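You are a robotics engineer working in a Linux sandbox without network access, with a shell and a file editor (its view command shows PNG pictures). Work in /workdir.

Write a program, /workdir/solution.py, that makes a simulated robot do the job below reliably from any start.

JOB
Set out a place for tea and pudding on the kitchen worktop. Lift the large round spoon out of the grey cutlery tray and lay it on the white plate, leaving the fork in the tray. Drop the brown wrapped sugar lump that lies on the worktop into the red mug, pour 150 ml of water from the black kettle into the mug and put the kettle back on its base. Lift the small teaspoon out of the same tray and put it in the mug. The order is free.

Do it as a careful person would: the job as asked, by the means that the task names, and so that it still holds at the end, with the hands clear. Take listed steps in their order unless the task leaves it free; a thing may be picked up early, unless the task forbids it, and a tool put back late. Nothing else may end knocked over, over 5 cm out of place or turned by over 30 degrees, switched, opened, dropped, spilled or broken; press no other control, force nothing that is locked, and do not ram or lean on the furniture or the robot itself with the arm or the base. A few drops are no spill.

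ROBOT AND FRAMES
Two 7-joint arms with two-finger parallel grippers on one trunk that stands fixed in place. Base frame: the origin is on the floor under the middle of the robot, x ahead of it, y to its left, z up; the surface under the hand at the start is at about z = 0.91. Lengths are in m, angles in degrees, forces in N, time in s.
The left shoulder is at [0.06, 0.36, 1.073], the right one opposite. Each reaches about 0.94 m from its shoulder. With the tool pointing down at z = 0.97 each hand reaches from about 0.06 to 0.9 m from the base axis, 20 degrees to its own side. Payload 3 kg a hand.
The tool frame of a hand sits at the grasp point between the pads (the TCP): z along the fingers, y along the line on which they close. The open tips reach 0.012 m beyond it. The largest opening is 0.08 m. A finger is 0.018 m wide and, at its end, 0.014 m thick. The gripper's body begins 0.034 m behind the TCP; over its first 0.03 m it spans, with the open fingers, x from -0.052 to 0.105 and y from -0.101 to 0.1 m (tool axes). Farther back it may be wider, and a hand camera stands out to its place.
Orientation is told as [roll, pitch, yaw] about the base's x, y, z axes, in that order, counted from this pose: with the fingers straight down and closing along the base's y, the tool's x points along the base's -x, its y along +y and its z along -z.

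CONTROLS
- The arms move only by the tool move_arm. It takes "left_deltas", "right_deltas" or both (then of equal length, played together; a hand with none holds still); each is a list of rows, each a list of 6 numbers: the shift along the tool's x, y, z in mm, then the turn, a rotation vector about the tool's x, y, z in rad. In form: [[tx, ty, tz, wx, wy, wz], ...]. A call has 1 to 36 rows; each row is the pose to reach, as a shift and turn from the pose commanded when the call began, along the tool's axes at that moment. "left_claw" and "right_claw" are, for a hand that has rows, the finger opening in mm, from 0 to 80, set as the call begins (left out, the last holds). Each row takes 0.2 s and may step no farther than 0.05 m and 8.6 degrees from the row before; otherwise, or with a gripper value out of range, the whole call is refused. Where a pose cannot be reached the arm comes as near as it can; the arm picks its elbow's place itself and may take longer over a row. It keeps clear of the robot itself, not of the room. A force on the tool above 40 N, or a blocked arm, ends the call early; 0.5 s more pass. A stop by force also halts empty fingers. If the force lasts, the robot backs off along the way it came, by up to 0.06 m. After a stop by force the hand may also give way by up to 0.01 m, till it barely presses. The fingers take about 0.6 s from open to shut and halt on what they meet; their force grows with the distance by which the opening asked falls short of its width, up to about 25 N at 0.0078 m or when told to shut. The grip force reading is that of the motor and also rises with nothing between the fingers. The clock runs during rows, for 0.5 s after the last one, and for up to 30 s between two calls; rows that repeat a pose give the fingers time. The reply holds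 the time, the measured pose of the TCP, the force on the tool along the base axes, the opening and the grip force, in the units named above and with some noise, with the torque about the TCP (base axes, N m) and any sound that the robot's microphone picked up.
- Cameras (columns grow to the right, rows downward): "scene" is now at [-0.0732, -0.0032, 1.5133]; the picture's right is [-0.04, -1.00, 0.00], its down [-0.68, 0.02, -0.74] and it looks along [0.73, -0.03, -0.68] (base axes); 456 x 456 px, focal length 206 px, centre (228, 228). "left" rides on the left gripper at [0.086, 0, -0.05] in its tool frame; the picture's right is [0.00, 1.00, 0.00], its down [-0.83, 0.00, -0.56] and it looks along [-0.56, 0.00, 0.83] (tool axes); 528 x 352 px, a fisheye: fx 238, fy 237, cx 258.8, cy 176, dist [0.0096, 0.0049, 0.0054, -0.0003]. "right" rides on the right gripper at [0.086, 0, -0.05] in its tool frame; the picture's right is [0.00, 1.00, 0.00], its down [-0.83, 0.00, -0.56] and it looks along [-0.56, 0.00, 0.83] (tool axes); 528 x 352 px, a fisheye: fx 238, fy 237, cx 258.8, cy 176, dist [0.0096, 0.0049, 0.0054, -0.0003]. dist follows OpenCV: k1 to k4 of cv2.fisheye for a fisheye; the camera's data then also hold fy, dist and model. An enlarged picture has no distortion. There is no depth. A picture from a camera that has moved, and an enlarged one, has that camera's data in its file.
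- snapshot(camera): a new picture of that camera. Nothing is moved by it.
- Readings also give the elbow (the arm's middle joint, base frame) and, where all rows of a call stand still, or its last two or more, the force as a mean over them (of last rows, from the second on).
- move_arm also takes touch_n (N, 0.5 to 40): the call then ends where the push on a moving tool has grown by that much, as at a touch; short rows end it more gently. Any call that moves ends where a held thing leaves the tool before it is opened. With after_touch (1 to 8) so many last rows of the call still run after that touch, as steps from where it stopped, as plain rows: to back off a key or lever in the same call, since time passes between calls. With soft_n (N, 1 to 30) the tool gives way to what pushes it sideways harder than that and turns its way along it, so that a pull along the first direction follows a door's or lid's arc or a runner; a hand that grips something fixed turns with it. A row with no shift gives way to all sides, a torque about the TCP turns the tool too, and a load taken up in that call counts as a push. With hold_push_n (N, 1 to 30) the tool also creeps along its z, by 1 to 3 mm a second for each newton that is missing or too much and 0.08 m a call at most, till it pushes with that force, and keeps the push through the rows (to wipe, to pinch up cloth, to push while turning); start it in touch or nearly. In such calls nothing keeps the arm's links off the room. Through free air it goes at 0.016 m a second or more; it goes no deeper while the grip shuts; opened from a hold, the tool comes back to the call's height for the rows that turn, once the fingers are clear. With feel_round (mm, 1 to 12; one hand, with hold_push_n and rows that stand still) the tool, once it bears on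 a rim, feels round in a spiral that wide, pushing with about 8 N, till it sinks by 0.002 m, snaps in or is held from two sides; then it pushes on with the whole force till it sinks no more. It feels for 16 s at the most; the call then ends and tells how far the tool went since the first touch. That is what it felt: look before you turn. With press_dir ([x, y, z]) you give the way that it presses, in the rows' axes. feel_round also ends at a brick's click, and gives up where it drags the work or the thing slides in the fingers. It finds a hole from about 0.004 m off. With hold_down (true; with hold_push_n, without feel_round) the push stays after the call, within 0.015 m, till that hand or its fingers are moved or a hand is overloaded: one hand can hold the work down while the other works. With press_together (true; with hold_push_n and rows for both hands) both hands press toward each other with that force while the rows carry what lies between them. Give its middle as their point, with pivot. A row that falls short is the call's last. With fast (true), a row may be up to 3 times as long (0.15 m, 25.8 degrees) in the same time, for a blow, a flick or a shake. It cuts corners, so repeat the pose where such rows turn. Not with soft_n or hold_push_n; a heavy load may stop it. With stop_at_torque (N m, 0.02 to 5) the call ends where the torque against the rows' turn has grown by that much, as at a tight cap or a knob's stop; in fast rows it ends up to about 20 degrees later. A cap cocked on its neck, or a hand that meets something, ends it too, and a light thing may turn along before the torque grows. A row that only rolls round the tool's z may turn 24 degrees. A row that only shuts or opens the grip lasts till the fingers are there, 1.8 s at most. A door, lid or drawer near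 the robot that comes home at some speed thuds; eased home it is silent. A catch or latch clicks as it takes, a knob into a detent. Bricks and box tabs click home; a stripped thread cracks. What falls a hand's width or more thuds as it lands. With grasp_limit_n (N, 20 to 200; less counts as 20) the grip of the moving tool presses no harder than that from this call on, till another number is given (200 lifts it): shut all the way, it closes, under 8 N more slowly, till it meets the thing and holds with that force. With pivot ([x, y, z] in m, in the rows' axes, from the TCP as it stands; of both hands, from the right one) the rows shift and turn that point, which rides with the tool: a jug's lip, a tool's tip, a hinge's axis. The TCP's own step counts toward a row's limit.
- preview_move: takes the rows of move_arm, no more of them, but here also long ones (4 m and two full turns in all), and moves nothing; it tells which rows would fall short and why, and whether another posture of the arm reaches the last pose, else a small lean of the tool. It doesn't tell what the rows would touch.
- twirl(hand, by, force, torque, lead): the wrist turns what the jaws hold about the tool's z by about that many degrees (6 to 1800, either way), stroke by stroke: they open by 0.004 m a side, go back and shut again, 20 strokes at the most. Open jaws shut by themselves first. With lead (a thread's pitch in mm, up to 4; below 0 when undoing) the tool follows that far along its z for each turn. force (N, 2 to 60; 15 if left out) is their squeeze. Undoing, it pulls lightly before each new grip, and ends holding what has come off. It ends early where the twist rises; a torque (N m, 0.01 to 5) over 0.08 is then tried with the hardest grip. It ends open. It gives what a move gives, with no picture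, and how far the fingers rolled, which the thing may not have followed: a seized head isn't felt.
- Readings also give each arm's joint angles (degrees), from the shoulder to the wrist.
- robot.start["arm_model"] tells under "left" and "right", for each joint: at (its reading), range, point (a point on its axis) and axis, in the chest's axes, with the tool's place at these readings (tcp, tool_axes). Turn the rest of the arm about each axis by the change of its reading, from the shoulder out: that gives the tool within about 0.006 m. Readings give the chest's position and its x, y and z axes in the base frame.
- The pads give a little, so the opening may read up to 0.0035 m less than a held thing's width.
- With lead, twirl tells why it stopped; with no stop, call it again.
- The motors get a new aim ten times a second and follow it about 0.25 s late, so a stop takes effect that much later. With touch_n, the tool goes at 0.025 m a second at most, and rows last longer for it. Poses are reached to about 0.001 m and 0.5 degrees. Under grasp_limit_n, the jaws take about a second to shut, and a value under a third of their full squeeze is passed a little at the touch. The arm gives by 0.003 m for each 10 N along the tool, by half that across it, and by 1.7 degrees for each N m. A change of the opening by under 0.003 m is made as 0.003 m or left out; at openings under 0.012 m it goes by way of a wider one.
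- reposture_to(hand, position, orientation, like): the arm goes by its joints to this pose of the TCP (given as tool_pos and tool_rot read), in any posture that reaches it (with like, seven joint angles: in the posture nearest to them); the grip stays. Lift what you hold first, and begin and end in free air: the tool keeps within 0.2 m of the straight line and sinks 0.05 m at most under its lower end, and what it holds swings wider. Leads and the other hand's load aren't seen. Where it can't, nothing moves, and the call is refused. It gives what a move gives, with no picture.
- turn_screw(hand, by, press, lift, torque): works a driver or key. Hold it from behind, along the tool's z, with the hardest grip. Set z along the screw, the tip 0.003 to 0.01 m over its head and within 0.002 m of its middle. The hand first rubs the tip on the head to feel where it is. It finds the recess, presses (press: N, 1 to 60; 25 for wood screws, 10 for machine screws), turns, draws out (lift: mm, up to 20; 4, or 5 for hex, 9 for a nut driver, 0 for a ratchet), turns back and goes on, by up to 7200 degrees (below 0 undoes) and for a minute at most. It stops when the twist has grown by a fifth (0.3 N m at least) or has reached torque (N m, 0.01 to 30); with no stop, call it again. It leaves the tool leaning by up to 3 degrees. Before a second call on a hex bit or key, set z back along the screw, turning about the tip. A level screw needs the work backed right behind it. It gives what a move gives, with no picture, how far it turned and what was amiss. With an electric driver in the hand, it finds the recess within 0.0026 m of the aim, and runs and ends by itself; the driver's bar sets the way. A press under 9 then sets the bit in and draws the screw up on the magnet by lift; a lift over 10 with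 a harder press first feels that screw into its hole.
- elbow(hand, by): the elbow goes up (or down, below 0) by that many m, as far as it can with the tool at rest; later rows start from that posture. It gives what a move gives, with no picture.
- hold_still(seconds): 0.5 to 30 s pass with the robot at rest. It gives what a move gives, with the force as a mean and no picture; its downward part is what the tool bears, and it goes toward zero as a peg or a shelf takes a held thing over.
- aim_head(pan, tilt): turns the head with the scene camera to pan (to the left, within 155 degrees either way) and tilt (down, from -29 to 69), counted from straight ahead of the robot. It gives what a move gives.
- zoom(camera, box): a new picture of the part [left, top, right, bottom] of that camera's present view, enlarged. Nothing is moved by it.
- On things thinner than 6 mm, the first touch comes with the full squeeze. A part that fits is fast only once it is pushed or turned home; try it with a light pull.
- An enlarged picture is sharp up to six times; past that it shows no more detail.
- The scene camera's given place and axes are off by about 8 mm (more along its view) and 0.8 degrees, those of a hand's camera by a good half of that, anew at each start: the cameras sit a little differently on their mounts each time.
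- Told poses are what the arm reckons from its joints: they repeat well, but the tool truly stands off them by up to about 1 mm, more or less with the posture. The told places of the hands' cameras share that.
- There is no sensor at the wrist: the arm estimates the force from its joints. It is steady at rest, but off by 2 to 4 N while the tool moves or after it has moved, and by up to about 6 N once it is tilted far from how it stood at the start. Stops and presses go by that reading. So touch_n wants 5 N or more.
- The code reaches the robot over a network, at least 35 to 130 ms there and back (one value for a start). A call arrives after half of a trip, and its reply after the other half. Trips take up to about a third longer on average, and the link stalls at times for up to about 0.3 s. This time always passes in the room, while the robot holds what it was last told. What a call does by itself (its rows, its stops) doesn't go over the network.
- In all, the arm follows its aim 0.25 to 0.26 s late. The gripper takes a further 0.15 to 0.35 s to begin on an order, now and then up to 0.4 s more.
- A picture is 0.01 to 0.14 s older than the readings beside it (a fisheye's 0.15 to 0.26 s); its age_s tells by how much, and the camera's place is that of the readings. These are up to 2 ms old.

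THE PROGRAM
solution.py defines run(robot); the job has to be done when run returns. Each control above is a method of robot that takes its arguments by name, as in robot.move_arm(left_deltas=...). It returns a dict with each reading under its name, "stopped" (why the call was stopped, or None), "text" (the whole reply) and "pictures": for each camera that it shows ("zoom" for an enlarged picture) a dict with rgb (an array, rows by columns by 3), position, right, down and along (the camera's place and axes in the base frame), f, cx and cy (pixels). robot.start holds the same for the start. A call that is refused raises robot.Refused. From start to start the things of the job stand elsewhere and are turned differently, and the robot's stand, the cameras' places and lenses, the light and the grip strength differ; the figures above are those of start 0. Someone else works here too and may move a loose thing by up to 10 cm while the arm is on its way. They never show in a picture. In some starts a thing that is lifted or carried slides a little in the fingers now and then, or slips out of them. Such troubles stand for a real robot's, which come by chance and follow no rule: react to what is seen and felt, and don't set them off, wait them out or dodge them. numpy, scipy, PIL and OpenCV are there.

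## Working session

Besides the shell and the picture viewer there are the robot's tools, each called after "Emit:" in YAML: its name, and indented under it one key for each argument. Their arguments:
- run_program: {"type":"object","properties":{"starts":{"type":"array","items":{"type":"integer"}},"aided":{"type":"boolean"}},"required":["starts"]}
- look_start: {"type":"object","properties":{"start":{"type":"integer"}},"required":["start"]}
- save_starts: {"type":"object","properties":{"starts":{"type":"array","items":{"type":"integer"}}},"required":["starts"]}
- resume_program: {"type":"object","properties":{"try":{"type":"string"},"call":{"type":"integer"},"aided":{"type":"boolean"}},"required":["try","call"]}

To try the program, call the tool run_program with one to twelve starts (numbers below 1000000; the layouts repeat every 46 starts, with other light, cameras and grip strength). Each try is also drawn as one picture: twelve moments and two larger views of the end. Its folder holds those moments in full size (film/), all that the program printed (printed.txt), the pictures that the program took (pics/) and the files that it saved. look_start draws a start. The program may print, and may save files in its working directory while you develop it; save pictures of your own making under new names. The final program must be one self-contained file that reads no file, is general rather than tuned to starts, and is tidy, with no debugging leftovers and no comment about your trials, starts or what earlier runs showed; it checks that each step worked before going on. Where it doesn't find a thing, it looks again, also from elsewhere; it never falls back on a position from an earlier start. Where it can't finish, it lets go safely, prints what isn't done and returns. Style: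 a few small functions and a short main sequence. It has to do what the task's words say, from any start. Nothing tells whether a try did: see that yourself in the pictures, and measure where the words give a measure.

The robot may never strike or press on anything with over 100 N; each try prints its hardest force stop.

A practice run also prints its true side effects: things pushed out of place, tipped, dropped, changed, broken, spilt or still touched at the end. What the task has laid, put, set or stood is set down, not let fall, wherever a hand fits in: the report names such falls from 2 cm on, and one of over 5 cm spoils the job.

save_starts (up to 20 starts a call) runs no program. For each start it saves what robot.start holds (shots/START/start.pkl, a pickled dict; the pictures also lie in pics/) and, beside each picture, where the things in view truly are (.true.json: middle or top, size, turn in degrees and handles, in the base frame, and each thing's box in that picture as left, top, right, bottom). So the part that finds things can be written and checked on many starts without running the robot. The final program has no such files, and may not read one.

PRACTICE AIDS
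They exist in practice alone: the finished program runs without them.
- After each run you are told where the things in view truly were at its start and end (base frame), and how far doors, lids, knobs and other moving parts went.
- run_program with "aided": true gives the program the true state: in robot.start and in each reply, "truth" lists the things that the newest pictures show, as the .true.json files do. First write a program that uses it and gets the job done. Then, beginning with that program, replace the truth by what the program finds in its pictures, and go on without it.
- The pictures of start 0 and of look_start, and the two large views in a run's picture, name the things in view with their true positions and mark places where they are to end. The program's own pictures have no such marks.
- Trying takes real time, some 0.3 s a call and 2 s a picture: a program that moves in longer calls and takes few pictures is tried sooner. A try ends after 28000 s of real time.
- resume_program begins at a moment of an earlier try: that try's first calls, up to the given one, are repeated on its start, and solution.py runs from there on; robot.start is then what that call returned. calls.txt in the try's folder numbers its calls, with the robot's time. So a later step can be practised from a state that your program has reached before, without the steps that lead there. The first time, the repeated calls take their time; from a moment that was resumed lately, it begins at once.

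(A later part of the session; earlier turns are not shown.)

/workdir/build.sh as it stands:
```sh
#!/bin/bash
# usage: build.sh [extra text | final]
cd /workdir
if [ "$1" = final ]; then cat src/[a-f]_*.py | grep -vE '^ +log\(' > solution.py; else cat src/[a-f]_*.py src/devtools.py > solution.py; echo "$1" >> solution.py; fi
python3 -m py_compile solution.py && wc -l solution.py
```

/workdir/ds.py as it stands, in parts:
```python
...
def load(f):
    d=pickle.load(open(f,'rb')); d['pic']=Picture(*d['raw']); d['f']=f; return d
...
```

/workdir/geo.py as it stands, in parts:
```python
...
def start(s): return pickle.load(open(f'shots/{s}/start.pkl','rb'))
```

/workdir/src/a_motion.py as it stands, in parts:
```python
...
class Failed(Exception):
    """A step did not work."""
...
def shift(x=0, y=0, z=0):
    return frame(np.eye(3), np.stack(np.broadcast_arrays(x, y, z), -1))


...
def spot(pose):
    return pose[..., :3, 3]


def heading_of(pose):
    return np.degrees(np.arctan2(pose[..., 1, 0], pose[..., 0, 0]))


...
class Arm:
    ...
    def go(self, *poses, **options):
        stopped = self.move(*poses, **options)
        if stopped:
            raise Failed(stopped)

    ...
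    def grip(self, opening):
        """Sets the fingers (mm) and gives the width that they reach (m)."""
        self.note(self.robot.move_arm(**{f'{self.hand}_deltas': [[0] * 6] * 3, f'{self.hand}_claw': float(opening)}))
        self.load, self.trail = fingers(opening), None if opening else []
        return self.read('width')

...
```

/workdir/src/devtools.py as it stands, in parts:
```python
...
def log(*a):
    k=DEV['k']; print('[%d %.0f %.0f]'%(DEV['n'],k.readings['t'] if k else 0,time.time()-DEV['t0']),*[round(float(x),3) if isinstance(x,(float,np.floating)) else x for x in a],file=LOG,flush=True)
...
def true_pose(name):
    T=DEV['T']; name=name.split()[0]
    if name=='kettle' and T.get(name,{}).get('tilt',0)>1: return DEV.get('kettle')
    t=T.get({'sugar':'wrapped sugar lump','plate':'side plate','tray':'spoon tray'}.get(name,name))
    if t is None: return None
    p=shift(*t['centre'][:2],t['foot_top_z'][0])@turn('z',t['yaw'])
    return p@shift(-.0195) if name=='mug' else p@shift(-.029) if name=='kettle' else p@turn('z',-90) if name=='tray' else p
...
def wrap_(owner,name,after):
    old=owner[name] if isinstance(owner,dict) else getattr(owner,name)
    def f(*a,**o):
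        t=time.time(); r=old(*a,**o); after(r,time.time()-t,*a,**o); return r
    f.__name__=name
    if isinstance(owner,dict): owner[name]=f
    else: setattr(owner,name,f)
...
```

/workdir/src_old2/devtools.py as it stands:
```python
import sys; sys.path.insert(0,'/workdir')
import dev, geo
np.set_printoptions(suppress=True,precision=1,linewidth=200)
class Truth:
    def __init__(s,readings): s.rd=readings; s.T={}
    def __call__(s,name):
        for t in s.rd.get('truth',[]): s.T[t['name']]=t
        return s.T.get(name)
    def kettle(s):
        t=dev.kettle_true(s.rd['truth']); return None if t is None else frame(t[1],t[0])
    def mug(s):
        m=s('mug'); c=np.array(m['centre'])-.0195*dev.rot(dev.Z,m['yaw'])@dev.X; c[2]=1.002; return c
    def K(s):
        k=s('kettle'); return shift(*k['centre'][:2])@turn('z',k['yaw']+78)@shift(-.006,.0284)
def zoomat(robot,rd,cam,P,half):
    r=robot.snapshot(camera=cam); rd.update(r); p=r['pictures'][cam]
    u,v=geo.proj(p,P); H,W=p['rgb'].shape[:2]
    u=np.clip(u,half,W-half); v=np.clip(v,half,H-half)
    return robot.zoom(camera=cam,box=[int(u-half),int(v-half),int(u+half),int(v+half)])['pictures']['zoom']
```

```bash
cd /workdir && cat src/e_kettle.py src/f_main.py
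```

```text
# ---------------------------------------------------------------- the kettle (its x points to the handle)

VOLUME = 150                                     # ml
LIP = np.array([-0.06, 0, 0.196])                # where the water leaves
BAR = shift(0.1115, 0, 0.159)                    # the point of the handle at which it hangs in the shut fingers
HULL = np.concatenate([ring(radius, z)[0][::5] for radius, z in ((0.076, 0), (0.074, 0.075), (0.071, 0.15), (0.052, 0.208))]
                      + [[(-0.009, 0, 0.242), (0.056, -0.098, 0.022)]])
POUR_BOUNDS = [(0, 240), (-1, 1), (-0.15, 0.05), (-0.1, 0.1), (0, 0.06)]

# What is noted as the kettle is seized: the arm, its picture, the kettle's pose, the tool's pose in the kettle's frame,
# and the upward force on the empty hand.
Seized = namedtuple('Seized', 'arm picture stood grasp unloaded')


def pinch(lean, aside, dip, flip):
    """The tool's pose on the upper bend of the handle."""
    bend = shift(0.079, 0, 0.16) @ tool(180, lean) @ shift(z=-0.033)
    return bend @ turn('x', aside) @ turn('y', dip) @ turn('z', 180 * (flip > 0)) @ shift(z=-0.003)


def hanging(aside):
    """The tool's pose with the fingers shut round the handle's bar."""
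    return BAR @ tool(180 - aside, 90, 180) @ shift(z=0.0183)


def rocked(grasp):
    """The same once the kettle is tipped, and has sunk against the fingers."""
    return BAR @ turn('y', -13) @ inv(BAR) @ grasp


def reaching(aside):
    """The same before the fingers shut."""
    return shift(0.001, 0, -0.009) @ hanging(aside) @ shift(z=0.003)


def pouring(mug, heading, tilt, side=0):
    """The kettle's pose with its lip over the mug, or to one side of that."""
    back, up = np.interp(tilt, [45, 62], [0.05, 0.018]), np.interp(tilt, [45, 60, 70, 85], [0.12, 0.066, 0.039, 0.024])
    aside = 0.065 * np.sign(side) + 0.045 * side
    return shift(*spot(mug)) @ turn('z', heading) @ shift(back, aside, RIM + up) @ turn('y', -tilt) @ shift(*-LIP)


def swing(stand, over, bow):
    """The kettle's poses from above its stand to a tilted pose; it tilts late."""
    start, end = (spot(pose @ shift(*LIP)) for pose in (shift(z=0.05) @ stand, over))
    change = wrap(heading_of(over) - heading_of(stand))
    return [frame(np.eye(3), start + (end - start) * share + np.stack(bow, -1) * np.sin(np.pi * share))
            @ turn('z', heading_of(stand) + change * share) @ turn('y', -45 * share ** 2) @ shift(*-LIP) for share in np.linspace(0, 1, 10)]


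def pour_path(poses, stand, grasp, heading, side, *bow):
    """The tool's way from above the kettle's stand to a full pour. The camera has to face the side on which the mug shows."""
    way = [pose @ grasp for pose in swing(stand, pouring(poses['mug'], heading, 45), bow)]
    way += [pouring(poses['mug'], heading, tilt, side * out) @ rocked(grasp)
            for tilt, out in ((55, 0.01), (66, 1), (77, 0), (79, 1), (89, 0), (100, 0), (92, 1))]
    averted = np.maximum(np.sign(side) * grasp[..., 1, 2] - 0.15, 0)
    return Path(way, 2 * averted + (1 - np.abs(side)) / 5, {0: place(inv(grasp), HULL), 10: place(inv(rocked(grasp)), HULL)})


def lift_path(poses, stand, aside, *values):
    onward, start = pour_path(poses, stand, hanging(aside), *values), stand @ reaching(aside)
    return Path([start @ shift(z=-0.07), start] + onward.poses, onward.cost + (aside / 90) ** 2,
                {0: fingers(40), **{stop + 2: load for stop, load in onward.loads.items()}})


def azimuth(poses):
    """Where the handle points, counted from the back wall round by the front."""
    return (heading_of(poses['kettle']) - heading_of(poses['room'])) % 360


def on_base(poses, azimuth):
    return shift(*spot(poses['kettle'])) @ turn('z', heading_of(poses['room']) + azimuth)


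def find_kettle(kitchen):
    """Measures the standing kettle from two sides: where it was last seen, else all along the wall."""
    poses = kitchen.poses
    known = [spot(poses['kettle'])] if 'kettle' in poses else []
    for x, y, _ in [*known, *place(poses['room'], [(-0.18, y, 0) for y in (0.2, 0.4, 0.6)])]:
        pictures = [kitchen.view((x, y, SEAT + 0.13), sorted((0, 2 * wish)), (65, 85), (0.25, 0.32), wish) for wish in (-35, 35)]
        pose, score = locate_kettle(pictures, [(x, y, SEAT)])
        if score > MODELS['kettle'].least and apart(pose, shift(x, y)) < 0.115:
            poses['kettle'] = pose
            poses.setdefault('base', pose)
            return
    raise Failed('the kettle is nowhere to be seen')


def stroke(kitchen, by):
    """Pinches the handle and turns the kettle on its base by up to that much."""
    poses = kitchen.poses

    def path(part, *values):
        turning = [on_base(poses, azimuth(poses) + part * share) @ pinch(*values) for share in np.linspace(0, 1, 9)]
        return Path([turning[0] @ shift(z=-0.06), *turning, turning[-1] @ shift(z=-0.05)],
                    np.abs(by - part) / 300 + (values[1] / 150) ** 2 + (values[2] / 100) ** 2, {0: fingers(48)})

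    bounds = [sorted((np.clip(by, -15, 15), np.clip(by, -110, 110))), (15, 75), (-65, 65), (-25, 25), (-1, 1)]
    values, q, arm = kitchen.choose('turn the kettle', path, bounds, ['kettle handle'])
    _, start, *turning, _ = path(*values).poses
    arm.travel(q)
    arm.grip(48)
    arm.go(start, step=0.008, touch_n=12)
    if not 0.015 < arm.grip(0) < 0.035:
        raise Failed('the fingers missed the handle')
    arm.go(*turning, step=0.008, swing=4)
    poses['kettle'] = on_base(poses, azimuth(poses) + values[0])
    release(arm, 48, 0.05)


def turn_kettle(kitchen):
    """Turns the handle to where an arm can lift the kettle and pour."""
    poses = kitchen.poses
    find_kettle(kitchen)
    (wanted, *_), *_ = kitchen.choose('pour', lambda turned, *values: lift_path(poses, on_base(poses, turned), *values),
                                      [(90, 300), (-30, 30)] + POUR_BOUNDS, ['kettle'], 3)
    while abs(wanted - azimuth(poses)) > 5:
        stroke(kitchen, wanted - azimuth(poses))
    find_kettle(kitchen)


def in_hand(arm, picture, grasp):
    """The tool's pose in the frame of the tipped kettle, which rocks in the fingers."""
    pose = arm.pose @ shift(z=-0.0183) @ frame(grasp[:3, :3].T, (0, 0, 0)) @ inv(BAR)
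    for reach, depth in (((0.002, 0.002, 0.004, 13, 1, 3), 0.005), ((0.002, 0.002, 0.002, 2, 0.5, 1), 0.002)):
        pose, score = fit([picture], 'kettle', pose, reach, depth, about=BAR, first=2000)
    if score < MODELS['kettle'].least / 2:
        raise Failed('the kettle does not hang in the fingers')
    return inv(pose) @ arm.pose


def near_base(kitchen, seized):
    """The pose of the kettle that hangs over its base, from how it looked there when it was seized."""
    arm, before, stood, grasp, _ = seized
    picture, pose, points = kitchen.photo(arm.hand), arm.pose @ inv(grasp), before.skin(MODELS['kettle'], stood)
    points = points[points[:, 2] > 0.08]
    for blur, reach in ((2, (0.002, 0.002, 0.014, 14, 8, 4)), (0.5, (0.001, 0.001, 0.004, 2, 2, 1))):
        look, image = before.sample(before.detail(blur), place(stood[None], points)), picture.detail(blur)

        def likeness(poses):
            return -np.nanmean(np.sqrt(0.01 + (picture.sample(image, place(poses, points)) - look) ** 2 @ np.float32([1, 1, 1])), 1)

        pose, _ = adjust(likeness, pose, reach, BAR)
    return pose


def seize_kettle(kitchen):
    """Shuts the fingers round the handle of the standing kettle."""
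    poses = kitchen.poses
    (aside, *_), q, arm = kitchen.choose('lift the kettle', lambda *values: lift_path(poses, poses['kettle'], *values),
                                         [(-30, 30)] + POUR_BOUNDS, ['kettle'])
    arm.travel(q)
    arm.grip(40)
    arm.go(poses['kettle'] @ reaching(aside), step=0.008, touch_n=12)
    unloaded = arm.read('contact_force')[2]
    if arm.grip(0) > 0.006:
        raise Failed('the fingers do not shut round the handle')
    arm.go(poses['kettle'] @ shift(z=-0.005) @ hanging(aside), step=0.002)
    picture = kitchen.photo(arm.hand)
    stood, _ = fit([picture], 'kettle', poses['kettle'], (0.002, 0.002, 0, 8), 0.005, about=BAR)
    stood, _ = fit([picture], 'kettle', stood, (0.002, 0.002, 0.003, 2), about=BAR)
    return Seized(arm, picture, stood, inv(stood) @ arm.pose, unloaded)


def water(picture, mug):
    """How much (ml) the mug holds, from the height at which its inner wall turns bluish."""
    heights, eye = np.arange(0.006, 0.08, 0.0005), spot(picture.camera)
    wall = place(mug, ring(0.0346, 0)[0][:, None] + heights[:, None] * (0, 0, 1))
    mouth = wall + (eye - wall) * (TOP + RIM - wall[..., 2:]) / (eye[2] - wall[..., 2:])
    r, g, b = np.moveaxis(picture.sample(picture.rgb + 1, wall), -1, 0)
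    shown = np.linalg.norm((mouth - spot(mug))[..., :2], axis=-1) < 0.033
    blue = np.where(shown & (g > 0.5 * np.nanpercentile(g[shown], 90)), np.log(b / r), np.nan)
    steps = np.clip(blue[:, :-6] - blue[:, 6:], -0.15, 0.15)
    counts = np.isfinite(steps).sum(0)
    steps = ndimage.gaussian_filter1d(np.nansum(steps, 0) / (counts + 4), 1)
    log('water', heights[steps.argmax() + 3] * 1000, steps.max(), counts[[10, 40, 80]])
    if counts[heights[3:-3] > 0.03].min() < 4:
        raise Failed('the inside of the mug is hidden')
    return (heights[steps.argmax() + 3] - 0.007) * 3760 if steps.max() > 0.03 else 0


def gauge(kitchen, arm, grasp):
    """Reads the mug's level with the hand that holds the kettle beside it. Gives the grasp as it is now."""
    mug, picture = kitchen.poses['mug'], kitchen.photo(arm.hand)
    if not kitchen.stays(picture, 'mug'):
        raise Failed('the mug has been moved')
    close = kitchen.photo(arm.hand, place(mug, ring(0.05, RIM)[0]))
    mug, _ = fit([close], 'mug', mug, (0.008, 0.008))
    kitchen.volume = water(close, fit([close], 'mug', mug, (0.001, 0.001), depth=0.001)[0])
    return in_hand(arm, picture, grasp)


def pour(kitchen, arm, grasp, heading, side):
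    """Pours in short dips and reads the level after each. The dips deepen till water comes, and grow shallow toward the end."""
    tipped = rocked(grasp)

    def aim(tilt, side=0):
        stray = place(tipped @ inv(grasp), [LIP])[0] - LIP
        return pouring(kitchen.poses['mug'], heading, tilt, side) @ shift(*-stray) @ tipped

    dry, dip, volumes = 71, 3.5, []              # a tilt at which no water comes, and how far a dip goes beyond it
    while dry < 100 and len(volumes) < 30:
        arm.go(aim(dry - 5, side), step=0.012, swing=2.5)
        grasp = gauge(kitchen, arm, tipped)
        volumes.append(kitchen.volume)
        log('tilt', dry + dip, 'dip', dip, 'volume', kitchen.volume)
        if kitchen.volume > VOLUME - 4:
            return
        if kitchen.volume < volumes[0] + 5:
            dry += dip
        else:
            dose, wanted = volumes[-1] - volumes[-2], min(35, 0.65 * (VOLUME - kitchen.volume))
            dry, dip = dry + dose / 38, np.clip(dip + (wanted - dose) / 11, -2, 6.5)
        arm.go(aim(dry - 5), step=0.012, swing=2.5)
        arm.go(*[aim(dry + dip)] * 3, aim(dry - 5), step=0.012, swing=2.5, rest=5)
    raise Failed('the kettle is empty')


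def set_kettle_down(kitchen, seized, seat):
    """Lowers the kettle onto its base until it stands there as it did before, and lets go."""
    arm = seized.arm
    for rise in (0, 0.02, 0.02):
        arm.move(shift(z=rise) @ arm.pose, step=0.004)
        for _ in range(2):
            arm.move(shift(z=0.015) @ seat @ inv(near_base(kitchen, seized)) @ arm.pose, step=0.005, swing=2)
        arm.move(shift(z=-0.02) @ arm.pose, step=0.002)
        kitchen.poses['kettle'] = near_base(kitchen, seized)
        log('stands', spot(inv(seat) @ kitchen.poses['kettle']) * 1000, np.degrees(rotvec(seat, kitchen.poses['kettle'])))
        if np.linalg.norm(spot(kitchen.poses['kettle']) - spot(seat)) < 0.009:
            break
    arm.move(shift(z=-0.004) @ arm.pose)
    release(arm, 40, 0.07)


def serve(kitchen, arm, grasp, seat):
    """Carries the lifted kettle to the mug, pours, and comes back through the same postures."""
    def path(*values):
        return pour_path(kitchen.poses, seat, grasp, *values)

    values, *_ = kitchen.choose('carry the kettle on', path, POUR_BOUNDS, ['kettle'], busy=arm)
    way = path(*values).poses[:10]
    arm.go(*way, step=0.02, swing=3)
    posture = arm.q
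    try:
        pour(kitchen, arm, grasp, *values[:2])
    finally:
        arm.go(way[-1], step=0.02, swing=3)
        arm.travel(posture)
        arm.go(*way[::-1], step=0.02, swing=3)


def pour_water(kitchen):
    poses = kitchen.poses
    fetch_mug(kitchen)
    turn_kettle(kitchen)
    kitchen.survey()
    if apart(poses['mug'], poses['goal']) > 0.05:
        raise Failed('the mug has been moved')
    seized = seize_kettle(kitchen)
    arm, seat = seized.arm, seized.stood
    if apart(seat, poses['base']) > 0.015:
        seat = frame(seat[:3, :3], spot(poses['base']))
    try:
        arm.go(shift(z=0.055) @ arm.pose, step=0.004)
        hangs = near_base(kitchen, seized)
        log('weight', seized.unloaded, arm.read('contact_force')[2])
        if seized.unloaded - arm.read('contact_force')[2] < 3:
            raise Failed('the kettle does not hang in the fingers')
        seat = seat @ turn('z', heading_of(inv(seat) @ hangs))
        serve(kitchen, arm, inv(hangs) @ arm.pose, seat)
    finally:
        set_kettle_down(kitchen, seized, seat)


def water_poured(kitchen):
    """Tells whether the level last read was right, and the kettle stands on its base."""
    if kitchen.volume > VOLUME - 10:
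        find_kettle(kitchen)
        return apart(kitchen.poses['kettle'], kitchen.poses['base']) < 0.02


# ---------------------------------------------------------------- the job

def let_go(kitchen):
    """Puts what a hand holds back the way it came, and gets the hands clear."""
    for arm in kitchen.arms:
        if not arm.parked:
            if arm.trail and arm.read('width') > 0.001:
                arm.move(*arm.trail[::-1], step=0.01, touch_n=10)
            arm.grip(np.clip(1000 * arm.read('width') + 20, 30, 80))
            arm.move(arm.pose @ shift(z=-0.05), step=0.01, touch_n=10)


def safely(kitchen, *actions):
    """Gives what the last of the actions gives. Where one fails, it says why and lets go."""
    try:
        return [action(kitchen) for action in actions][-1]
    except Failed as trouble:
        print(trouble)
        let_go(kitchen)


def attempt(kitchen, step, check):
    """Takes a step from a fresh survey until it is seen to have worked. Tells whether it has."""
    for _ in range(5):
        safely(kitchen, Kitchen.survey, step)
        if safely(kitchen, check):
            return True


STEPS = [(pour_water, water_poured), (drop_sugar, sugar_in_mug), (stand_teaspoon, teaspoon_in_mug),
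         (return_mug, mug_at_goal), (lay_spoon, spoon_on_plate)]


def run(robot):
    kitchen = Kitchen(robot)
    ready = any(safely(kitchen, Kitchen.get_ready) for _ in range(3))
    for step, check in STEPS:
        if not (ready and attempt(kitchen, step, check)):
            print('not done:', step.__name__.replace('_', ' '))
    safely(kitchen, Kitchen.park)
```

```bash
cd /workdir && cat src/devtools.py; cat dry.py; cat tst.py; cat sum.sh
```

```text
# ================================================================ DEV ONLY
import sys, time, pickle; sys.path.insert(0,'/workdir')
import dev, geo
np.set_printoptions(suppress=True,precision=1,linewidth=220)
DEV={'T':{},'k':None,'n':0,'t0':time.time()}
def log(*a):
    k=DEV['k']; print('[%d %.0f %.0f]'%(DEV['n'],k.readings['t'] if k else 0,time.time()-DEV['t0']),*[round(float(x),3) if isinstance(x,(float,np.floating)) else x for x in a],file=LOG,flush=True)
LOG=open('log.txt','w'); CHEAT=False
_print=print
def print(*a,**o):
    if 'file' not in o: log('PRINT',*a)
    _print(*a,**o)
class Spy:
    def __init__(s,r): s.r=r; s.start=r.start; s.Refused=r.Refused; s.up(r.start)
    def up(s,r):
        if r.get('truth'):
            DEV['last']=r['truth']
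            for t in r['truth']:
                old=DEV['T'].get(t['name'])
                if 'centre' in t: DEV['T'][t['name']]=t
                if old and 'centre' in t and 'centre' in old and t['name'] in ('mug','side plate','spoon tray','kettle base','fork','spoon','teaspoon','wrapped sugar lump') and np.linalg.norm(np.subtract(old['centre'],t['centre']))>.004:
                    w=[(r.get(h+'_width',1),np.linalg.norm(np.subtract(r.get(h+'_tool_pos',[9]*3),t['centre']))) for h in ('left','right')]
                    if not any(a<.025 and b<.1 for a,b in w): log('MOVED',t['name'],old['centre'],t['centre'],old.get('yaw'),t.get('yaw'),'tool at',min(b for a,b in w))
            kk=dev.kettle_true(r['truth'])
            if kk is not None: DEV['kettle']=frame(kk[1],kk[0])
    def __getattr__(s,n):
        def f(**a):
            DEV['n']+=1
            if time.time()-DEV['t0']>3600: raise SystemExit('too slow')
            try: r=getattr(s.r,n)(**a)
            except s.r.Refused as e: log('REFUSED',n,e,a if n!='move_arm' else ''); raise
            s.up(r)
            if r.get('stopped') and 'touch_n' not in a: log('STOP',n,r['stopped'][:150])
            if n in ('reposture_to','move_arm') and hasattr(DEV['k'],'arms') and 'room' in DEV['k'].poses:
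                h=a.get('hand') or ('left' if 'left_deltas' in a else 'right'); A=DEV['k'].arms[h=='right']; q=np.array(r[h+'_joint angles'])
                if n=='reposture_to': want=np.array(a['like'])
                else:
                    want=A.q
                    for d in a[h+'_deltas']: want=A.solve(A.pose@frame(Rotation.from_rotvec(d[3:]).as_matrix(),np.array(d[:3])/1000),want,3)[0]
                gap=A.clearance(q,A.load,['kettle','mug'])[0]
                if np.linalg.norm(A.balls(q)-A.balls(want),axis=1).max()>.03 or gap<0.003 or (r.get('stopped') and 'touch_n' not in a): log('DEVIATES',n,h,'from',A.q,'want',want,'got',q,'gap',gap)
            for l in r.get('text','').split('\n'):
                if 'sound' in l.lower() or 'short' in l: log('TEXT',l[:200])
            return r
        return f
def true_pose(name):
    T=DEV['T']; name=name.split()[0]
    if name=='kettle' and T.get(name,{}).get('tilt',0)>1: return DEV.get('kettle')
    t=T.get({'sugar':'wrapped sugar lump','plate':'side plate','tray':'spoon tray'}.get(name,name))
    if t is None: return None
    p=shift(*t['centre'][:2],t['foot_top_z'][0])@turn('z',t['yaw'])
    return p@shift(-.0195) if name=='mug' else p@shift(-.029) if name=='kettle' else p@turn('z',-90) if name=='tray' else p
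def off(name,pose):
    g=true_pose(name)
    if g is None: return ''
    d=inv(g)@pose; return 'err %s rot %s'%(spot(d)*1000,np.degrees(rotvec(np.eye(4),d)))
def wrap_(owner,name,after):
    old=owner[name] if isinstance(owner,dict) else getattr(owner,name)
    def f(*a,**o):
        t=time.time(); r=old(*a,**o); after(r,time.time()-t,*a,**o); return r
    f.__name__=name
    if isinstance(owner,dict): owner[name]=f
    else: setattr(owner,name,f)
G=globals()
_init=Kitchen.__init__
RESUME=None
def init(k,robot):
    DEV['k']=k; k.readings={'t':0}
    if not RESUME: return _init(k,Spy(robot))
    import glob
    k.robot,k.readings,k.poses,k.volume,k.corrections=Spy(robot),dict(robot.start),{},0,{}
    for f in sorted(glob.glob('/workdir/runs/%s/d*.pkl'%RESUME[0])):
        d=pickle.load(open(f,'rb')); k.corrections[d['camera']]=d['raw'][1]
        if int(f.split('/d')[-1].split('_')[0])<=RESUME[1]: P=d['poses']
    k.poses.update(P)
    l,r=k.arms=[Arm(k.robot,h,k.poses,k.readings) for h in ('left','right')]; l.other,r.other=r,l
Kitchen.__init__=init
_gr=Kitchen.get_ready
def get_ready(k):
    if RESUME: return True
    r=_gr(k); log('ready'); return r
Kitchen.get_ready=get_ready
_scan=scan
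def scan(*a): r=_scan(*a); DEV['scan']=DEV.get('scan',[])+[round(float(r[1]),2)]; return r
_fit=fit
def fit(*a,**o): r=_fit(*a,**o); DEV['fit']=round(float(r[1]),2); return r
_P=Picture.__init__
def P_init(s,data,correction=np.eye(4)): _P(s,data,correction); s.raw=({a:b for a,b in data.items()},correction)
Picture.__init__=P_init
def dump(pic,what,**more):
    k=DEV['k']; T={n:true_pose(n) for n in ('mug','sugar','plate','tray','spoon','teaspoon','fork','kettle')}
    pickle.dump(dict(raw=pic.raw,what=what,true=T,seen=[t['name'] for t in DEV.get('last',[])],poses=dict(k.poses),tools={a.hand:a.pose for a in k.arms},**more),open('d%03d_%s.pkl'%(DEV['n'],what),'wb'))
wrap_(Kitchen,'photo',lambda r,t,k,c,*a:dump(r,sys._getframe(2).f_code.co_name,camera=c))
_sees=Kitchen.sees
def sees(k,p,n,*a,**o):
    r=_sees(k,p,n,*a,**o); log('sees',n,r,DEV.pop('scan',None),off(n,k.poses[n]) if r else '')
    if CHEAT and true_pose(n) is not None: k.poses[n]=true_pose(n); return True
    return r
Kitchen.sees=sees
wrap_(Kitchen,'survey',lambda r,t,k:log('survey',DEV.pop('scan',None),*[n+' '+(off(n,k.poses[n])[4:].split(' rot')[0] if n in k.poses else 'NONE') for n in ('plate','tray','sugar','mug','kettle')]))
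def cheat(r,t,k):
    for n in ('plate','tray','sugar','mug','kettle'):
        if CHEAT and true_pose(n) is not None: k.poses[n]=true_pose(n)
wrap_(Kitchen,'survey',cheat)
wrap_(Arm,'plan',lambda r,t,*a,**o:DEV.setdefault('merits',[]).append(round(float(r[0]),2)))
def _ch(r,t,k,task,*a,**o):
    m=DEV.pop('merits')
    if max(m)<1.2 or 'view' not in task: log('choose',task,r[2].hand,m,r[0].round(2).tolist(),'%.0fs'%t)
wrap_(Kitchen,'choose',_ch)
wrap_(Arm,'grip',lambda r,t,a,o:o or log('grip',a.hand,r))
wrap_(Arm,'touch',lambda r,t,a,p:log('touch',r,'short by',(spot(a.pose)-spot(p))*1000,'z',spot(a.pose)[2]))
wrap_(G,'find_kettle',lambda r,t,k:log('kettle',DEV['fit'],off('kettle',k.poses['kettle']),'z',spot(k.poses['kettle'])[2],'base',DEV['T'].get('kettle base',{}).get('centre'),'true',spot(DEV.get('kettle',np.eye(4)))*1000))
def _ih(r,t,arm,p,g,*a):
    k=DEV.get('kettle'); s=''
    if k is not None: s='true tilt %s'%np.degrees([np.arctan2(k[2,0],k[2,2]),np.arcsin(k[2,1])])
    if k is not None and true_pose('mug') is not None: s+=' lip %s'%((place(k,[LIP])[0]-spot(true_pose('mug')))*1000)
    b=DEV['T'].get('kettle base',{}).get('centre')
    if k is not None and b and np.linalg.norm(spot(k)-b)<.1: s+=' on base %s'%((spot(k)-b)*1000)
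    log('in hand',DEV['fit'],'tcp',spot(r)*1000,'dir',np.degrees([np.arctan2(r[1,2],-r[0,2]),np.arcsin(r[2,2]),np.arcsin(r[2,1])]),off('kettle',arm.pose@inv(r)),s)
wrap_(G,'in_hand',_ih)
_stays=Kitchen.stays
def stays(k,p,n):
    DEV.pop('scan',None); r=_stays(k,p,n); sc=DEV.pop('scan',[DEV['fit'],-1]); log('stays',n,r,max(sc[:len(sc)//2]),max(sc[len(sc)//2:])); return r
Kitchen.stays=stays
wrap_(G,'attempt',lambda r,t,k,s,c:log('=== DONE' if r else '=== FAILED',s.__name__,'real %.0fs'%t))
def _nb(r,t,k,z):
    T=DEV.get('kettle'); s=''
    if T is not None:
        s='true tilt %s'%np.degrees([np.arctan2(T[2,0],T[2,2]),np.arcsin(T[2,1])]); b=DEV['T'].get('kettle base',{}).get('centre')
        if b: s+=' on base %s'%((spot(T)-b)*1000)
    log('near base',off('kettle',r),s,'force',z.arm.read('contact_force'))
wrap_(G,'near_base',_nb)
wrap_(G,'seize_kettle',lambda r,t,k:log('seized',DEV['fit'],off('kettle',r.stood)))
exec(open('tst.py').read().split("if __name__")[0])
import sys, traceback
exec(open('src/f_main.py').read())
def log(*a): pass
class Fake:
    Refused=KeyError
    def __init__(s,k): s.k=k; s.n=0; s.dist=0; s.worst=1; s.w=0
    def put(s,A,q):
        P=A.forward(q); h=A.hand
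        return {'stopped':None,f'{h}_joint angles':q,f'{h}_tool_pos':spot(P),f'{h}_tool_rot':Rotation.from_matrix((P@tool(0))[:3,:3]).as_euler('xyz',degrees=True)}
    def reposture_to(s,hand,position,orientation,like):
        A=s.k.arms[hand=='right']; s.n+=1; s.dist+=np.abs(A.q-like).max()
        s.worst=min(s.worst,A.clearance(np.linspace(A.q,like,20),A.load)[0].min()); return s.put(A,np.array(like))
    def move_arm(s,**a):
        h='left' if 'left_deltas' in a else 'right'; A=s.k.arms[h=='right']; q=A.q
        for d in a[h+'_deltas']:
            q,m=A.solve(A.pose@frame(Rotation.from_rotvec(d[3:]).as_matrix(),np.array(d[:3])/1000),q,5)
            g=A.clearance(q,A.load,['kettle','mug'])[0]
            if g<0: g=(distance(A.poses,A.balls(q)[3:],['kettle','mug'])-A.radii[3:]).min() if g>-.02 else g
            if m>.003 or g<0:
                n=sys._getframe(3).f_code.co_name; BAD[n]=(round(max(BAD.get(n,(0,1))[0],float(m)),3),round(min(BAD.get(n,(0,1))[1],float(g)),3))
        if VERB and sys._getframe(3).f_code.co_name in ('aim','pour_water','serve','set_kettle_down'): _print(sys._getframe(3).f_code.co_name,len(a[h+'_deltas']),q.round(),'miss %.3f gap %.3f'%(m,g))
        r=s.put(A,q); r[h+'_contact_force']=[0,0,-12*(sys._getframe(3).f_code.co_name=='pour_water')]
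        if h+'_claw' in a:
            c=a[h+'_claw']; r[h+'_width']=c/1000 if c else {'stroke':.022,'seize_kettle':0}.get(sys._getframe(2).f_code.co_name,.01)
        return r
def sees(k,p,name,near=None,reach=0): return True
Kitchen.sees=sees; Kitchen.stays=sees
class Pic:
    features={'brown':0,'red':0}
    def sample(s,f,p):
        r=np.ones(p.shape[:-1]); n=sys._getframe(1).f_code.co_name
        if n=='teaspoon_in_mug' and K_.tea is not None:
            i=int((K_.tea-heading_of(K_.poses['mug']))%360//2); r=np.roll(np.r_[np.zeros((6,3)),r[6:]],i-3,0)
        return r
Kitchen.photo=lambda *a:Pic()
def survey(k):
    for a in k.arms: a.park()
Kitchen.survey=survey
fit=lambda p,n,pose,*a,**o:(pose,1)
def in_hand(arm,p,g,slide=0):
    if sys._getframe(1).f_code.co_name=='pour_water': return BAR@turn('z',YAW)@inv(BAR)@g
    return rocked(K_.g) if sys._getframe(1).f_code.co_name=='gauge' else g
locate_kettle=lambda p,pts:(K_.poses['kettle'],1)
def near_base(k,z): return z.arm.pose@inv(BAR@turn('z',YAW)@inv(BAR)@z.grasp) if sys._getframe(1).f_code.co_name=='pour_water' or spot(z.arm.pose@inv(z.grasp))[2]>SEAT+.004 else sys._getframe(1).f_locals['seat']
def sugar_in_mug(k): k.find('mug'); return 'sugar' not in k.poses
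_pour=pour
def pour(k,arm,g,*a): k.g=g; _pour(k,arm,g,*a)
water=lambda *a: min(150,K_.volume+30*(sys._getframe(2).f_locals['dry']>88))
_rel=release
def release(arm,*a):
    n=sys._getframe(1).f_code.co_name
    if n=='stand_teaspoon': K_.tea=np.degrees(np.arctan2(-arm.pose[1,2],-arm.pose[0,2]))
    if n=='lay_spoon': K_.laid=1
    _rel(arm,*a)
locate=lambda *a:(K_.poses['plate'],K_.laid)
def log(*a):
    if a[0]=='pour plan': OUT.append('pour:%.2f'%a[1])
_ch=Kitchen.choose
def choose(k,*a,**o):
    M[:]=[]; r=_ch(k,*a,**o); n=a[0].replace('the ','').replace('handle ','').replace(' kettle','').replace(' ','_')
    if max(M)<1.25 or len(M)>2 or n in('pour','turn','lift'): OUT.append(f"{n}:{r[2].hand[0]}{max(M):.2f}{'+'*((len(M)-1)//2)}")
    return r
M=[]; _pl=Arm.plan
def plan(*a,**o): r=_pl(*a,**o); M.append(r[0]); return r
Arm.plan=plan
Kitchen.choose=choose
_rt=Arm.route; RT=[]
def route(A,g,sh):
    t=time.time()
    try: r=_rt(A,g,sh)
    except Failed:
        OUT.append(f'ROUTE {A.hand} {A.q.round().tolist()} {g.round().tolist()} {np.array(A.clearance(np.array([A.q,g]),A.load)).round(3).tolist()}'); raise
    RT.append(time.time()-t); return r
Arm.route=route
_print=print
def print(*a,**o): OUT.append('<<'+' '.join(map(str,a))+'>>')
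STEPS[1]=(drop_sugar,sugar_in_mug)
STEPS=eval(sys.argv[2]) if len(sys.argv)>2 else STEPS
import os; VERB=os.environ.get('VERB')
for s in eval(sys.argv[1]):
    OUT=[]; BAD={}; RT[:]=[0]; t=time.time(); L,R,K=setup(s,True); P=L.poses; del P['base']
    K_=k=Kitchen.__new__(Kitchen); k.arms=[L,R]; k.poses=P; k.readings=L.readings; k.robot=Fake(k); k.tea=None; k.volume=0; k.laid=0; YAW=float(os.environ.get('YAW',RNG.uniform(-8,8)))
    for A in (L,R): A.robot=k.robot; del A.go, A.travel; A.note(k.robot.put(A,A.rest))
    _K=Kitchen; Kitchen=type('K',(),{'__new__':lambda c,r:k,'find':_K.find,'survey':survey,'get_ready':lambda k:True,'park':survey})
    try: run(None)
    except Exception: OUT.append(traceback.format_exc()[-600:])
    Kitchen=_K
    _print(s,*dict.fromkeys(OUT),BAD or '',f'| yaw {YAW:.0f} legs {k.robot.n} {k.robot.dist:.0f} worst {k.robot.worst:.3f} {time.time()-t:.0f}s route {sum(RT):.0f} max {max(RT):.1f}',flush=True)
import geo, types, time, numpy as np
from layouts import truth
import study
for f in ('a_motion','b_vision','c_kitchen','d_job','e_kettle'): exec(open(f'src/{f}.py').read())
np.set_printoptions(suppress=True,precision=3,linewidth=220)
def setup(s,park=False):
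    st=geo.start(s); o,K=geo.kframe(s); K=frame(K,o); robot=types.SimpleNamespace(start=st); sp={'room':K@shift(.18,-.374),'head':np.eye(4)}; rd=dict(st)
    L,R=Arm(robot,'left',sp,rd),Arm(robot,'right',sp,rd); L.other,R.other=R,L
    if park:
        T=truth(s); at=lambda n,z=TOP:shift(*T[n]['centre'][:2],z)@turn('z',T[n]['yaw'])
        sp.update(mug=shift(*study.mugof(s)[:2],TOP)@turn('z',T['mug']['yaw']),sugar=at('wrapped sugar lump'),plate=at('side plate'),tray=K@shift(-.26,.315,TOP),spoon=K@shift(-.26,.26,.914),teaspoon=K@shift(-.26,.35,.914),kettle=K@shift(z=SEAT)@turn('z',-78),base=K@shift(z=SEAT))
        for A in (L,R):
            A.go=lambda *a,**o:None; A.travel=lambda q,A=A: rd.update({f'{A.hand}_joint angles':q}); A.clear_out()
    return L,R,K
def fake(s):
    L,R,K=setup(s,True); k=Kitchen.__new__(Kitchen); k.arms=[L,R]; k.poses=L.poses; k.readings=L.readings; k.find=lambda *a:None; k.K=K
    return k
#!/bin/bash
for d in "$@"; do echo "## $d"; grep -E "brown|on plate|PRINT|DEV|STOP|TEXT|stands|weight|FAILED|REFUSED|sees [a-z]* False|stays [a-z]* False|MOVED [^w]" $d/log.txt | cut -c1-${W:-200}; grep -E "dip .* volume" $d/log.txt | awk '{printf "%.1f/%.1f:%.0f ",$5,$7,$9} END {print ""}'; done
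```

```bash
cd /workdir && head -n 12 runs/047_start19/log.txt; head -n 12 runs/047_start20/log.txt; export OMP_NUM_THREADS=1 OPENBLAS_NUM_THREADS=1; timeout 500 python3 dry.py "[19]" & timeout 500 python3 dry.py "[20]"; wait
```

```text
[15 16 17] ready
[18 17 24] survey [0.88, 0.64, 0.62, 0.85] plate [-6.9 -2.7  0. ] tray [-6.8 -4.5  0. ] sugar [ -5.6 -11.4   0. ] mug [ 4.  -0.7  0. ] kettle [ 6.3 12.1  0. ]
[22 26 32] sees teaspoon True [0.88, 0.84, 0.75, 0.72] err [-0.7 -0.3 -0.7] rot [0.  0.  0.1]
[22 26 32] sees tray True [0.72] err [ 0.  -0.9  0. ] rot [ 0.  0. -0.]
[22 26 32] after free [ 0. 35.  4.] 0.0 tray [600. 280. 910.] 0.0
[22 26 32] after free [ 0. 35.  4.] 0.0 tray [600. 280. 910.] 0.0
[22 26 62] PRINT no arm can handle the teaspoon
[24 52 79] DEVIATES move_arm left from [ -4.7  12.6   1.9 101.8  20.1  82.5  46.9] want [-5.9 13.8  1.2 93.6 19.4 89.7 47.6] got [-5.9 13.9  1.1 93.5 19.5 89.7 47.5] gap -0.004
[34 70 93] sees mug True [0.68] err [ 0.8 -2.5  0. ] rot [ 0.   0.  -0.3]
[34 70 93] rim 0.598 1.285 188
[42 83 105] survey [0.88, 0.65, 0.61, 0.85] plate [-6.9 -2.7  0. ] tray [ 0.  -0.9  0. ] sugar [ -5.6 -11.4   0. ] mug [ 0.8 -2.5  0. ] kettle [ 6.3 12.1  0. ]
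[45 88 110] sees teaspoon True [0.9, 0.88, 0.77, 0.74] err [-0.4 -0.3  0.4] rot [0.  0.  0.3]
[14 15 16] ready
[17 16 22] survey [0.9, 0.65, 0.6, 0.86] plate [ 0.2 -1.4 -0. ] tray [-1.6 -4.4 -0. ] sugar [ 4.6 -0.5 -0. ] mug [-1.4  0.4 -0. ] kettle [ 5.6 12.5  0. ]
[21 26 31] sees teaspoon True [0.88, 0.83, 0.76, 0.73] err [-1.   0.9  0.2] rot [0.  0.  0.8]
[21 26 31] sees tray True [0.7] err [0.3 1.2 0. ] rot [  -0.    -0.  -179.9]
[21 26 31] after free [ 0. 35.  4.] 0.0 tray [600. 330. 910.] 0.0
[21 26 31] after free [ 0. 35.  4.] 0.0 tray [600. 330. 910.] 0.0
[21 26 60] PRINT no arm can handle the teaspoon
[23 52 78] DEVIATES move_arm left from [  6.   20.3 -13.8  94.6  19.7  88.1  32.3] want [  4.3  22.5 -14.3  84.9  19.7  95.8  32.9] got [  4.1  22.4 -14.1  84.9  19.6  95.9  32.9] gap 0.003
[32 70 92] sees mug True [0.73] err [ 2.2 -1.5  0. ] rot [ 0.   0.  -0.9]
[32 70 92] rim 0.875 1.683 208
[40 82 103] survey [0.9, 0.65, 0.64, 0.86] plate [ 0.2 -1.4 -0. ] tray [0.3 1.2 0. ] sugar [ 4.6 -0.5 -0. ] mug [ 2.2 -1.5  0. ] kettle [ 5.6 12.5  0. ]
[44 88 109] sees teaspoon True [0.93, 0.84, 0.77, 0.75] err [-1.1  1.4 -1.5] rot [0.  0.  0.6]
20 pour:r1.53 turn:r1.25 turn:r1.55 lift:r1.53 sugar:l1.21  | yaw 4 legs 91 3595 worst 0.030 44s route 4 max 0.4
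19 pour:r1.54 turn:r1.26 turn:r1.57 lift:r1.53  | yaw 4 legs 106 3980 worst 0.027 44s route 5 max 0.9
```

```bash
cd /workdir && cat > src/x8.py <<'EOF'
_bring=bring; DROP=[1]
def bring(k,how,arm,grasp):
    if DROP and how.name=='teaspoon':
        DROP.pop(); d=[.010,.016,.022,.028][PICK(k)]
        arm.go(shift(z=.03)@arm.pose); arm.go(shift(*(-d*k.poses['room'][:3,1]))@arm.pose); log('drop',d); arm.grip(20); raise Failed('dropped')
    return _bring(k,how,arm,grasp)
def PICK(k):
    return int(np.argmin([np.linalg.norm(np.subtract(pickle.load(open(f'/workdir/shots/{s}/start.pkl','rb'))['left_tool_pos'],k.robot.start['left_tool_pos'])) for s in STARTS]))
STARTS=[16,18,19,20]
def _fh(r,t,k,n,a): T=true_pose('tray'); log('after free',spot(inv(T)@true_pose(n))*1000,heading_of(inv(T)@true_pose(n)),'tray',spot(T)*1000,heading_of(T))
wrap_(G,'free_handle',_fh)
_fh2=free_handle
def free_handle(k,n,a): _fh(0,0,k,n,a); _fh2(k,n,a)
STEPS=[(fetch_mug,mug_at_goal),(stand_teaspoon,teaspoon_in_mug)]
EOF
ls shots/16/start.pkl shots/18/start.pkl shots/19/start.pkl shots/20/start.pkl; ./build.sh "$(cat src/x8.py)"
```

```text
shots/16/start.pkl
shots/18/start.pkl
shots/19/start.pkl
shots/20/start.pkl
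1451 solution.py
```

Emit:
run_program:
  starts: [16,18,19,20]
  aided: true

```text
start 16: the program ran to its end; ended at 139 s after 79 calls; force stops 0; side effects: mug was pushed out of place; picture: runs/048_start16/film.png
truly, at the start (base frame, m): spoon middle [0.6, 0.325, 0.917], turned 0.0 degrees; side plate middle [0.602, 0.149, 0.921], turned 89.0 degrees; wrapped sugar lump middle [0.599, -0.289, 0.916], turned 167.0 degrees; mug middle [0.674, -0.116, 0.956], turned 70.0 degrees; kettle middle [0.866, 0.036, 1.03], turned -78.0 degrees; teaspoon middle [0.6, 0.415, 0.917], turned 0.0 degrees
truly, at the end (base frame, m): spoon middle [0.601, 0.324, 0.917], turned 0.0 degrees; side plate middle [0.602, 0.149, 0.921], turned 89.0 degrees; wrapped sugar lump middle [0.599, -0.289, 0.916], turned 167.0 degrees; mug middle [0.525, -0.027, 0.956], turned 66.0 degrees; kettle middle [0.866, 0.036, 1.03], turned -78.0 degrees; kettle base top [0.86, 0.065, 0.927], turned 0.0 degrees; teaspoon middle [0.601, 0.403, 0.917], turned 0.0 degrees; dishwasher eco key middle [0.448, 0.55, 0.835], slid to -0.0 (shut 0.0, open 0.003); dishwasher quick key middle [0.448, 0.512, 0.835], slid to -0.0 (shut 0.0, open 0.003); dishwasher power key middle [0.448, 0.593, 0.835], slid to -0.0 (shut 0.0, open 0.003); fork middle [0.6, 0.464, 0.917], turned 0.0 degrees; dishwasher rinse key middle [0.448, 0.474, 0.835], slid to -0.0 (shut 0.0, open 0.003)
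truly, parts that move: dishwasher eco key slides from 0 (shut) to 3 (open) mm: -0 at the start, -0 to -0 on the way, -0 at the end; dishwasher quick key slides from 0 (shut) to 3 (open) mm: -0 at the start, -0 to -0 on the way, -0 at the end; dishwasher power key slides from 0 (shut) to 3 (open) mm: -0 at the start, -0 to -0 on the way, -0 at the end; dishwasher rinse key slides from 0 (shut) to 3 (open) mm: -0 at the start, -0 to -0 on the way, -0 at the end; drinks cupboard door turns from 0 (shut) to 105 (open) degrees: 0 at the start, 0 to 0 on the way, 0 at the end; plate cupboard door turns from 0 (shut) to 95 (open) degrees: 0 at the start, 0 to 0 on the way, 0 at the end; kettle lid turns from 0 (shut) to 82 (open) degrees: -0 at the start, -0 to -0 on the way, -0 at the end; kettle switch turns from 0 (shut) to 14 (open) degrees: 0 at the start, 0 to 0 on the way, 0 at the end
dropped

start 18: the program ran to its end; ended at 236 s after 136 calls; force stops 0; side effects: mug was pushed out of place; picture: runs/048_start18/film.png
truly, at the start (base frame, m): spoon middle [0.6, 0.225, 0.917], turned 0.0 degrees; side plate middle [0.632, 0.041, 0.921], turned 77.0 degrees; wrapped sugar lump middle [0.671, -0.308, 0.916], turned -35.0 degrees; mug middle [0.542, -0.175, 0.956], turned -7.0 degrees; kettle middle [0.866, -0.064, 1.03], turned -78.0 degrees; teaspoon middle [0.6, 0.315, 0.917], turned 0.0 degrees; spoon tray middle [0.6, 0.28, 0.925], turned 90.0 degrees; fork middle [0.6, 0.365, 0.917], turned 0.0 degrees; kettle lid middle [0.861, -0.039, 1.136], turned to -0.0 degrees (shut 0.0, open 82.0); kettle switch middle [0.78, -0.107, 0.948], turned to 0.0 degrees (shut 0.0, open 14.0)
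truly, at the end (base frame, m): spoon middle [0.601, 0.224, 0.917], turned 0.0 degrees; side plate middle [0.632, 0.041, 0.921], turned 77.0 degrees; wrapped sugar lump middle [0.671, -0.308, 0.916], turned -35.0 degrees; mug middle [0.563, -0.111, 0.956], turned -7.0 degrees; kettle middle [0.866, -0.064, 1.03], turned -78.0 degrees; teaspoon middle [0.533, -0.122, 0.975], turned 62.0 degrees; dishwasher power key middle [0.448, 0.493, 0.835], slid to -0.0 (shut 0.0, open 0.003)
truly, parts that move: kettle lid turns from 0 (shut) to 82 (open) degrees: -0 at the start, -0 to -0 on the way, -0 at the end; kettle switch turns from 0 (shut) to 14 (open) degrees: 0 at the start, 0 to 0 on the way, 0 at the end; dishwasher power key slides from 0 (shut) to 3 (open) mm: -0 at the start, -0 to -0 on the way, -0 at the end; drinks cupboard door turns from 0 (shut) to 105 (open) degrees: 0 at the start, 0 to 0 on the way, 0 at the end; cutlery drawer slides from 0 (shut) to 420 (open) mm: 0 at the start, 0 to 0 on the way, 0 at the end; portion drawer slides from 0 (shut) to 420 (open) mm: 0 at the start, 0 to 0 on the way, 0 at the end; plate cupboard door turns from 0 (shut) to 95 (open) degrees: 0 at the start, 0 to 0 on the way, 0 at the end; dishwasher eco key slides from 0 (shut) to 3 (open) mm: -0 at the start, -0 to -0 on the way, -0 at the end
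the teaspoon has been moved
dropped

start 19: the program ran to its end; ended at 300 s after 171 calls; force stops 0; side effects: mug was pushed out of place; picture: runs/048_start19/film.png
truly, at the start (base frame, m): spoon middle [0.6, 0.225, 0.917], turned 0.0 degrees; side plate middle [0.601, 0.041, 0.921], turned -17.0 degrees; wrapped sugar lump middle [0.744, -0.323, 0.916], turned -81.0 degrees; mug middle [0.672, -0.225, 0.956], turned -171.0 degrees; kettle middle [0.866, -0.064, 1.03], turned -78.0 degrees; teaspoon middle [0.6, 0.315, 0.917], turned 0.0 degrees; kettle lid middle [0.861, -0.039, 1.136], turned to -0.0 degrees (shut 0.0, open 82.0); kettle switch middle [0.78, -0.107, 0.948], turned to 0.0 degrees (shut 0.0, open 14.0); spoon tray middle [0.6, 0.28, 0.925], turned 90.0 degrees
truly, at the end (base frame, m): spoon middle [0.602, 0.225, 0.917], turned 0.0 degrees; side plate middle [0.601, 0.041, 0.921], turned -17.0 degrees; wrapped sugar lump middle [0.744, -0.323, 0.916], turned -81.0 degrees; mug middle [0.516, -0.113, 0.956], turned -168.0 degrees; kettle middle [0.866, -0.064, 1.03], turned -78.0 degrees; teaspoon middle [0.529, -0.121, 0.973], turned 60.0 degrees; dishwasher power key middle [0.448, 0.493, 0.835], slid to -0.0 (shut 0.0, open 0.003)
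truly, parts that move: kettle lid turns from 0 (shut) to 82 (open) degrees: -0 at the start, -0 to -0 on the way, -0 at the end; kettle switch turns from 0 (shut) to 14 (open) degrees: 0 at the start, 0 to 0 on the way, 0 at the end; dishwasher power key slides from 0 (shut) to 3 (open) mm: -0 at the start, -0 to -0 on the way, -0 at the end; drinks cupboard door turns from 0 (shut) to 105 (open) degrees: 0 at the start, 0 to 0 on the way, 0 at the end; plate cupboard door turns from 0 (shut) to 95 (open) degrees: 0 at the start, 0 to 0 on the way, 0 at the end; cutlery drawer slides from 0 (shut) to 420 (open) mm: 0 at the start, 0 to 0 on the way, 0 at the end; portion drawer slides from 0 (shut) to 420 (open) mm: 0 at the start, 0 to 0 on the way, 0 at the end; dishwasher start key slides from 0 (shut) to 3 (open) mm: -0 at the start, -0 to -0 on the way, -0 at the end
the teaspoon has been moved
dropped

start 20: the program ran to its end; ended at 355 s after 163 calls; force stops 0; side effects: mug was pushed out of place; picture: runs/048_start20/film.png
truly, at the start (base frame, m): spoon middle [0.6, 0.275, 0.917], turned 0.0 degrees; side plate middle [0.588, 0.087, 0.921], turned -21.0 degrees; wrapped sugar lump middle [0.446, -0.318, 0.916], turned -162.0 degrees; mug middle [0.618, -0.265, 0.956], turned -179.0 degrees; kettle middle [0.866, -0.014, 1.03], turned -78.0 degrees; teaspoon middle [0.6, 0.365, 0.917], turned 0.0 degrees; kettle lid middle [0.861, 0.011, 1.136], turned to -0.0 degrees (shut 0.0, open 82.0); spoon tray middle [0.6, 0.33, 0.925], turned 90.0 degrees; fork middle [0.6, 0.415, 0.917], turned 0.0 degrees; kettle switch middle [0.78, -0.057, 0.948], turned to 0.0 degrees (shut 0.0, open 14.0)
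truly, at the end (base frame, m): spoon middle [0.6, 0.275, 0.917], turned 0.0 degrees; side plate middle [0.588, 0.087, 0.921], turned -21.0 degrees; wrapped sugar lump middle [0.446, -0.318, 0.916], turned -162.0 degrees; mug middle [0.52, -0.071, 0.956], turned 179.0 degrees; kettle middle [0.866, -0.014, 1.03], turned -78.0 degrees; teaspoon middle [0.596, 0.373, 0.917], turned 7.0 degrees
truly, parts that move: kettle lid turns from 0 (shut) to 82 (open) degrees: -0 at the start, -0 to -0 on the way, -0 at the end; kettle switch turns from 0 (shut) to 14 (open) degrees: 0 at the start, 0 to 0 on the way, 0 at the end; drinks cupboard door turns from 0 (shut) to 105 (open) degrees: 0 at the start, 0 to 0 on the way, 0 at the end; cutlery drawer slides from 0 (shut) to 420 (open) mm: 0 at the start, 0 to 0 on the way, 0 at the end; portion drawer slides from 0 (shut) to 420 (open) mm: 0 at the start, 0 to 0 on the way, 0 at the end; dishwasher start key slides from 0 (shut) to 3 (open) mm: -0 at the start, -0 to -0 on the way, -0 at the end; dishwasher rinse key slides from 0 (shut) to 3 (open) mm: -0 at the start, -0 to -0 on the way, -0 at the end; dishwasher quick key slides from 0 (shut) to 3 (open) mm: -0 at the start, -0 to -0 on the way, -0 at the end
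dropped
no arm can handle the teaspoon
no arm can handle the teaspoon
no arm can handle the teaspoon
no arm can handle the teaspoon
not done: stand teaspoon
```

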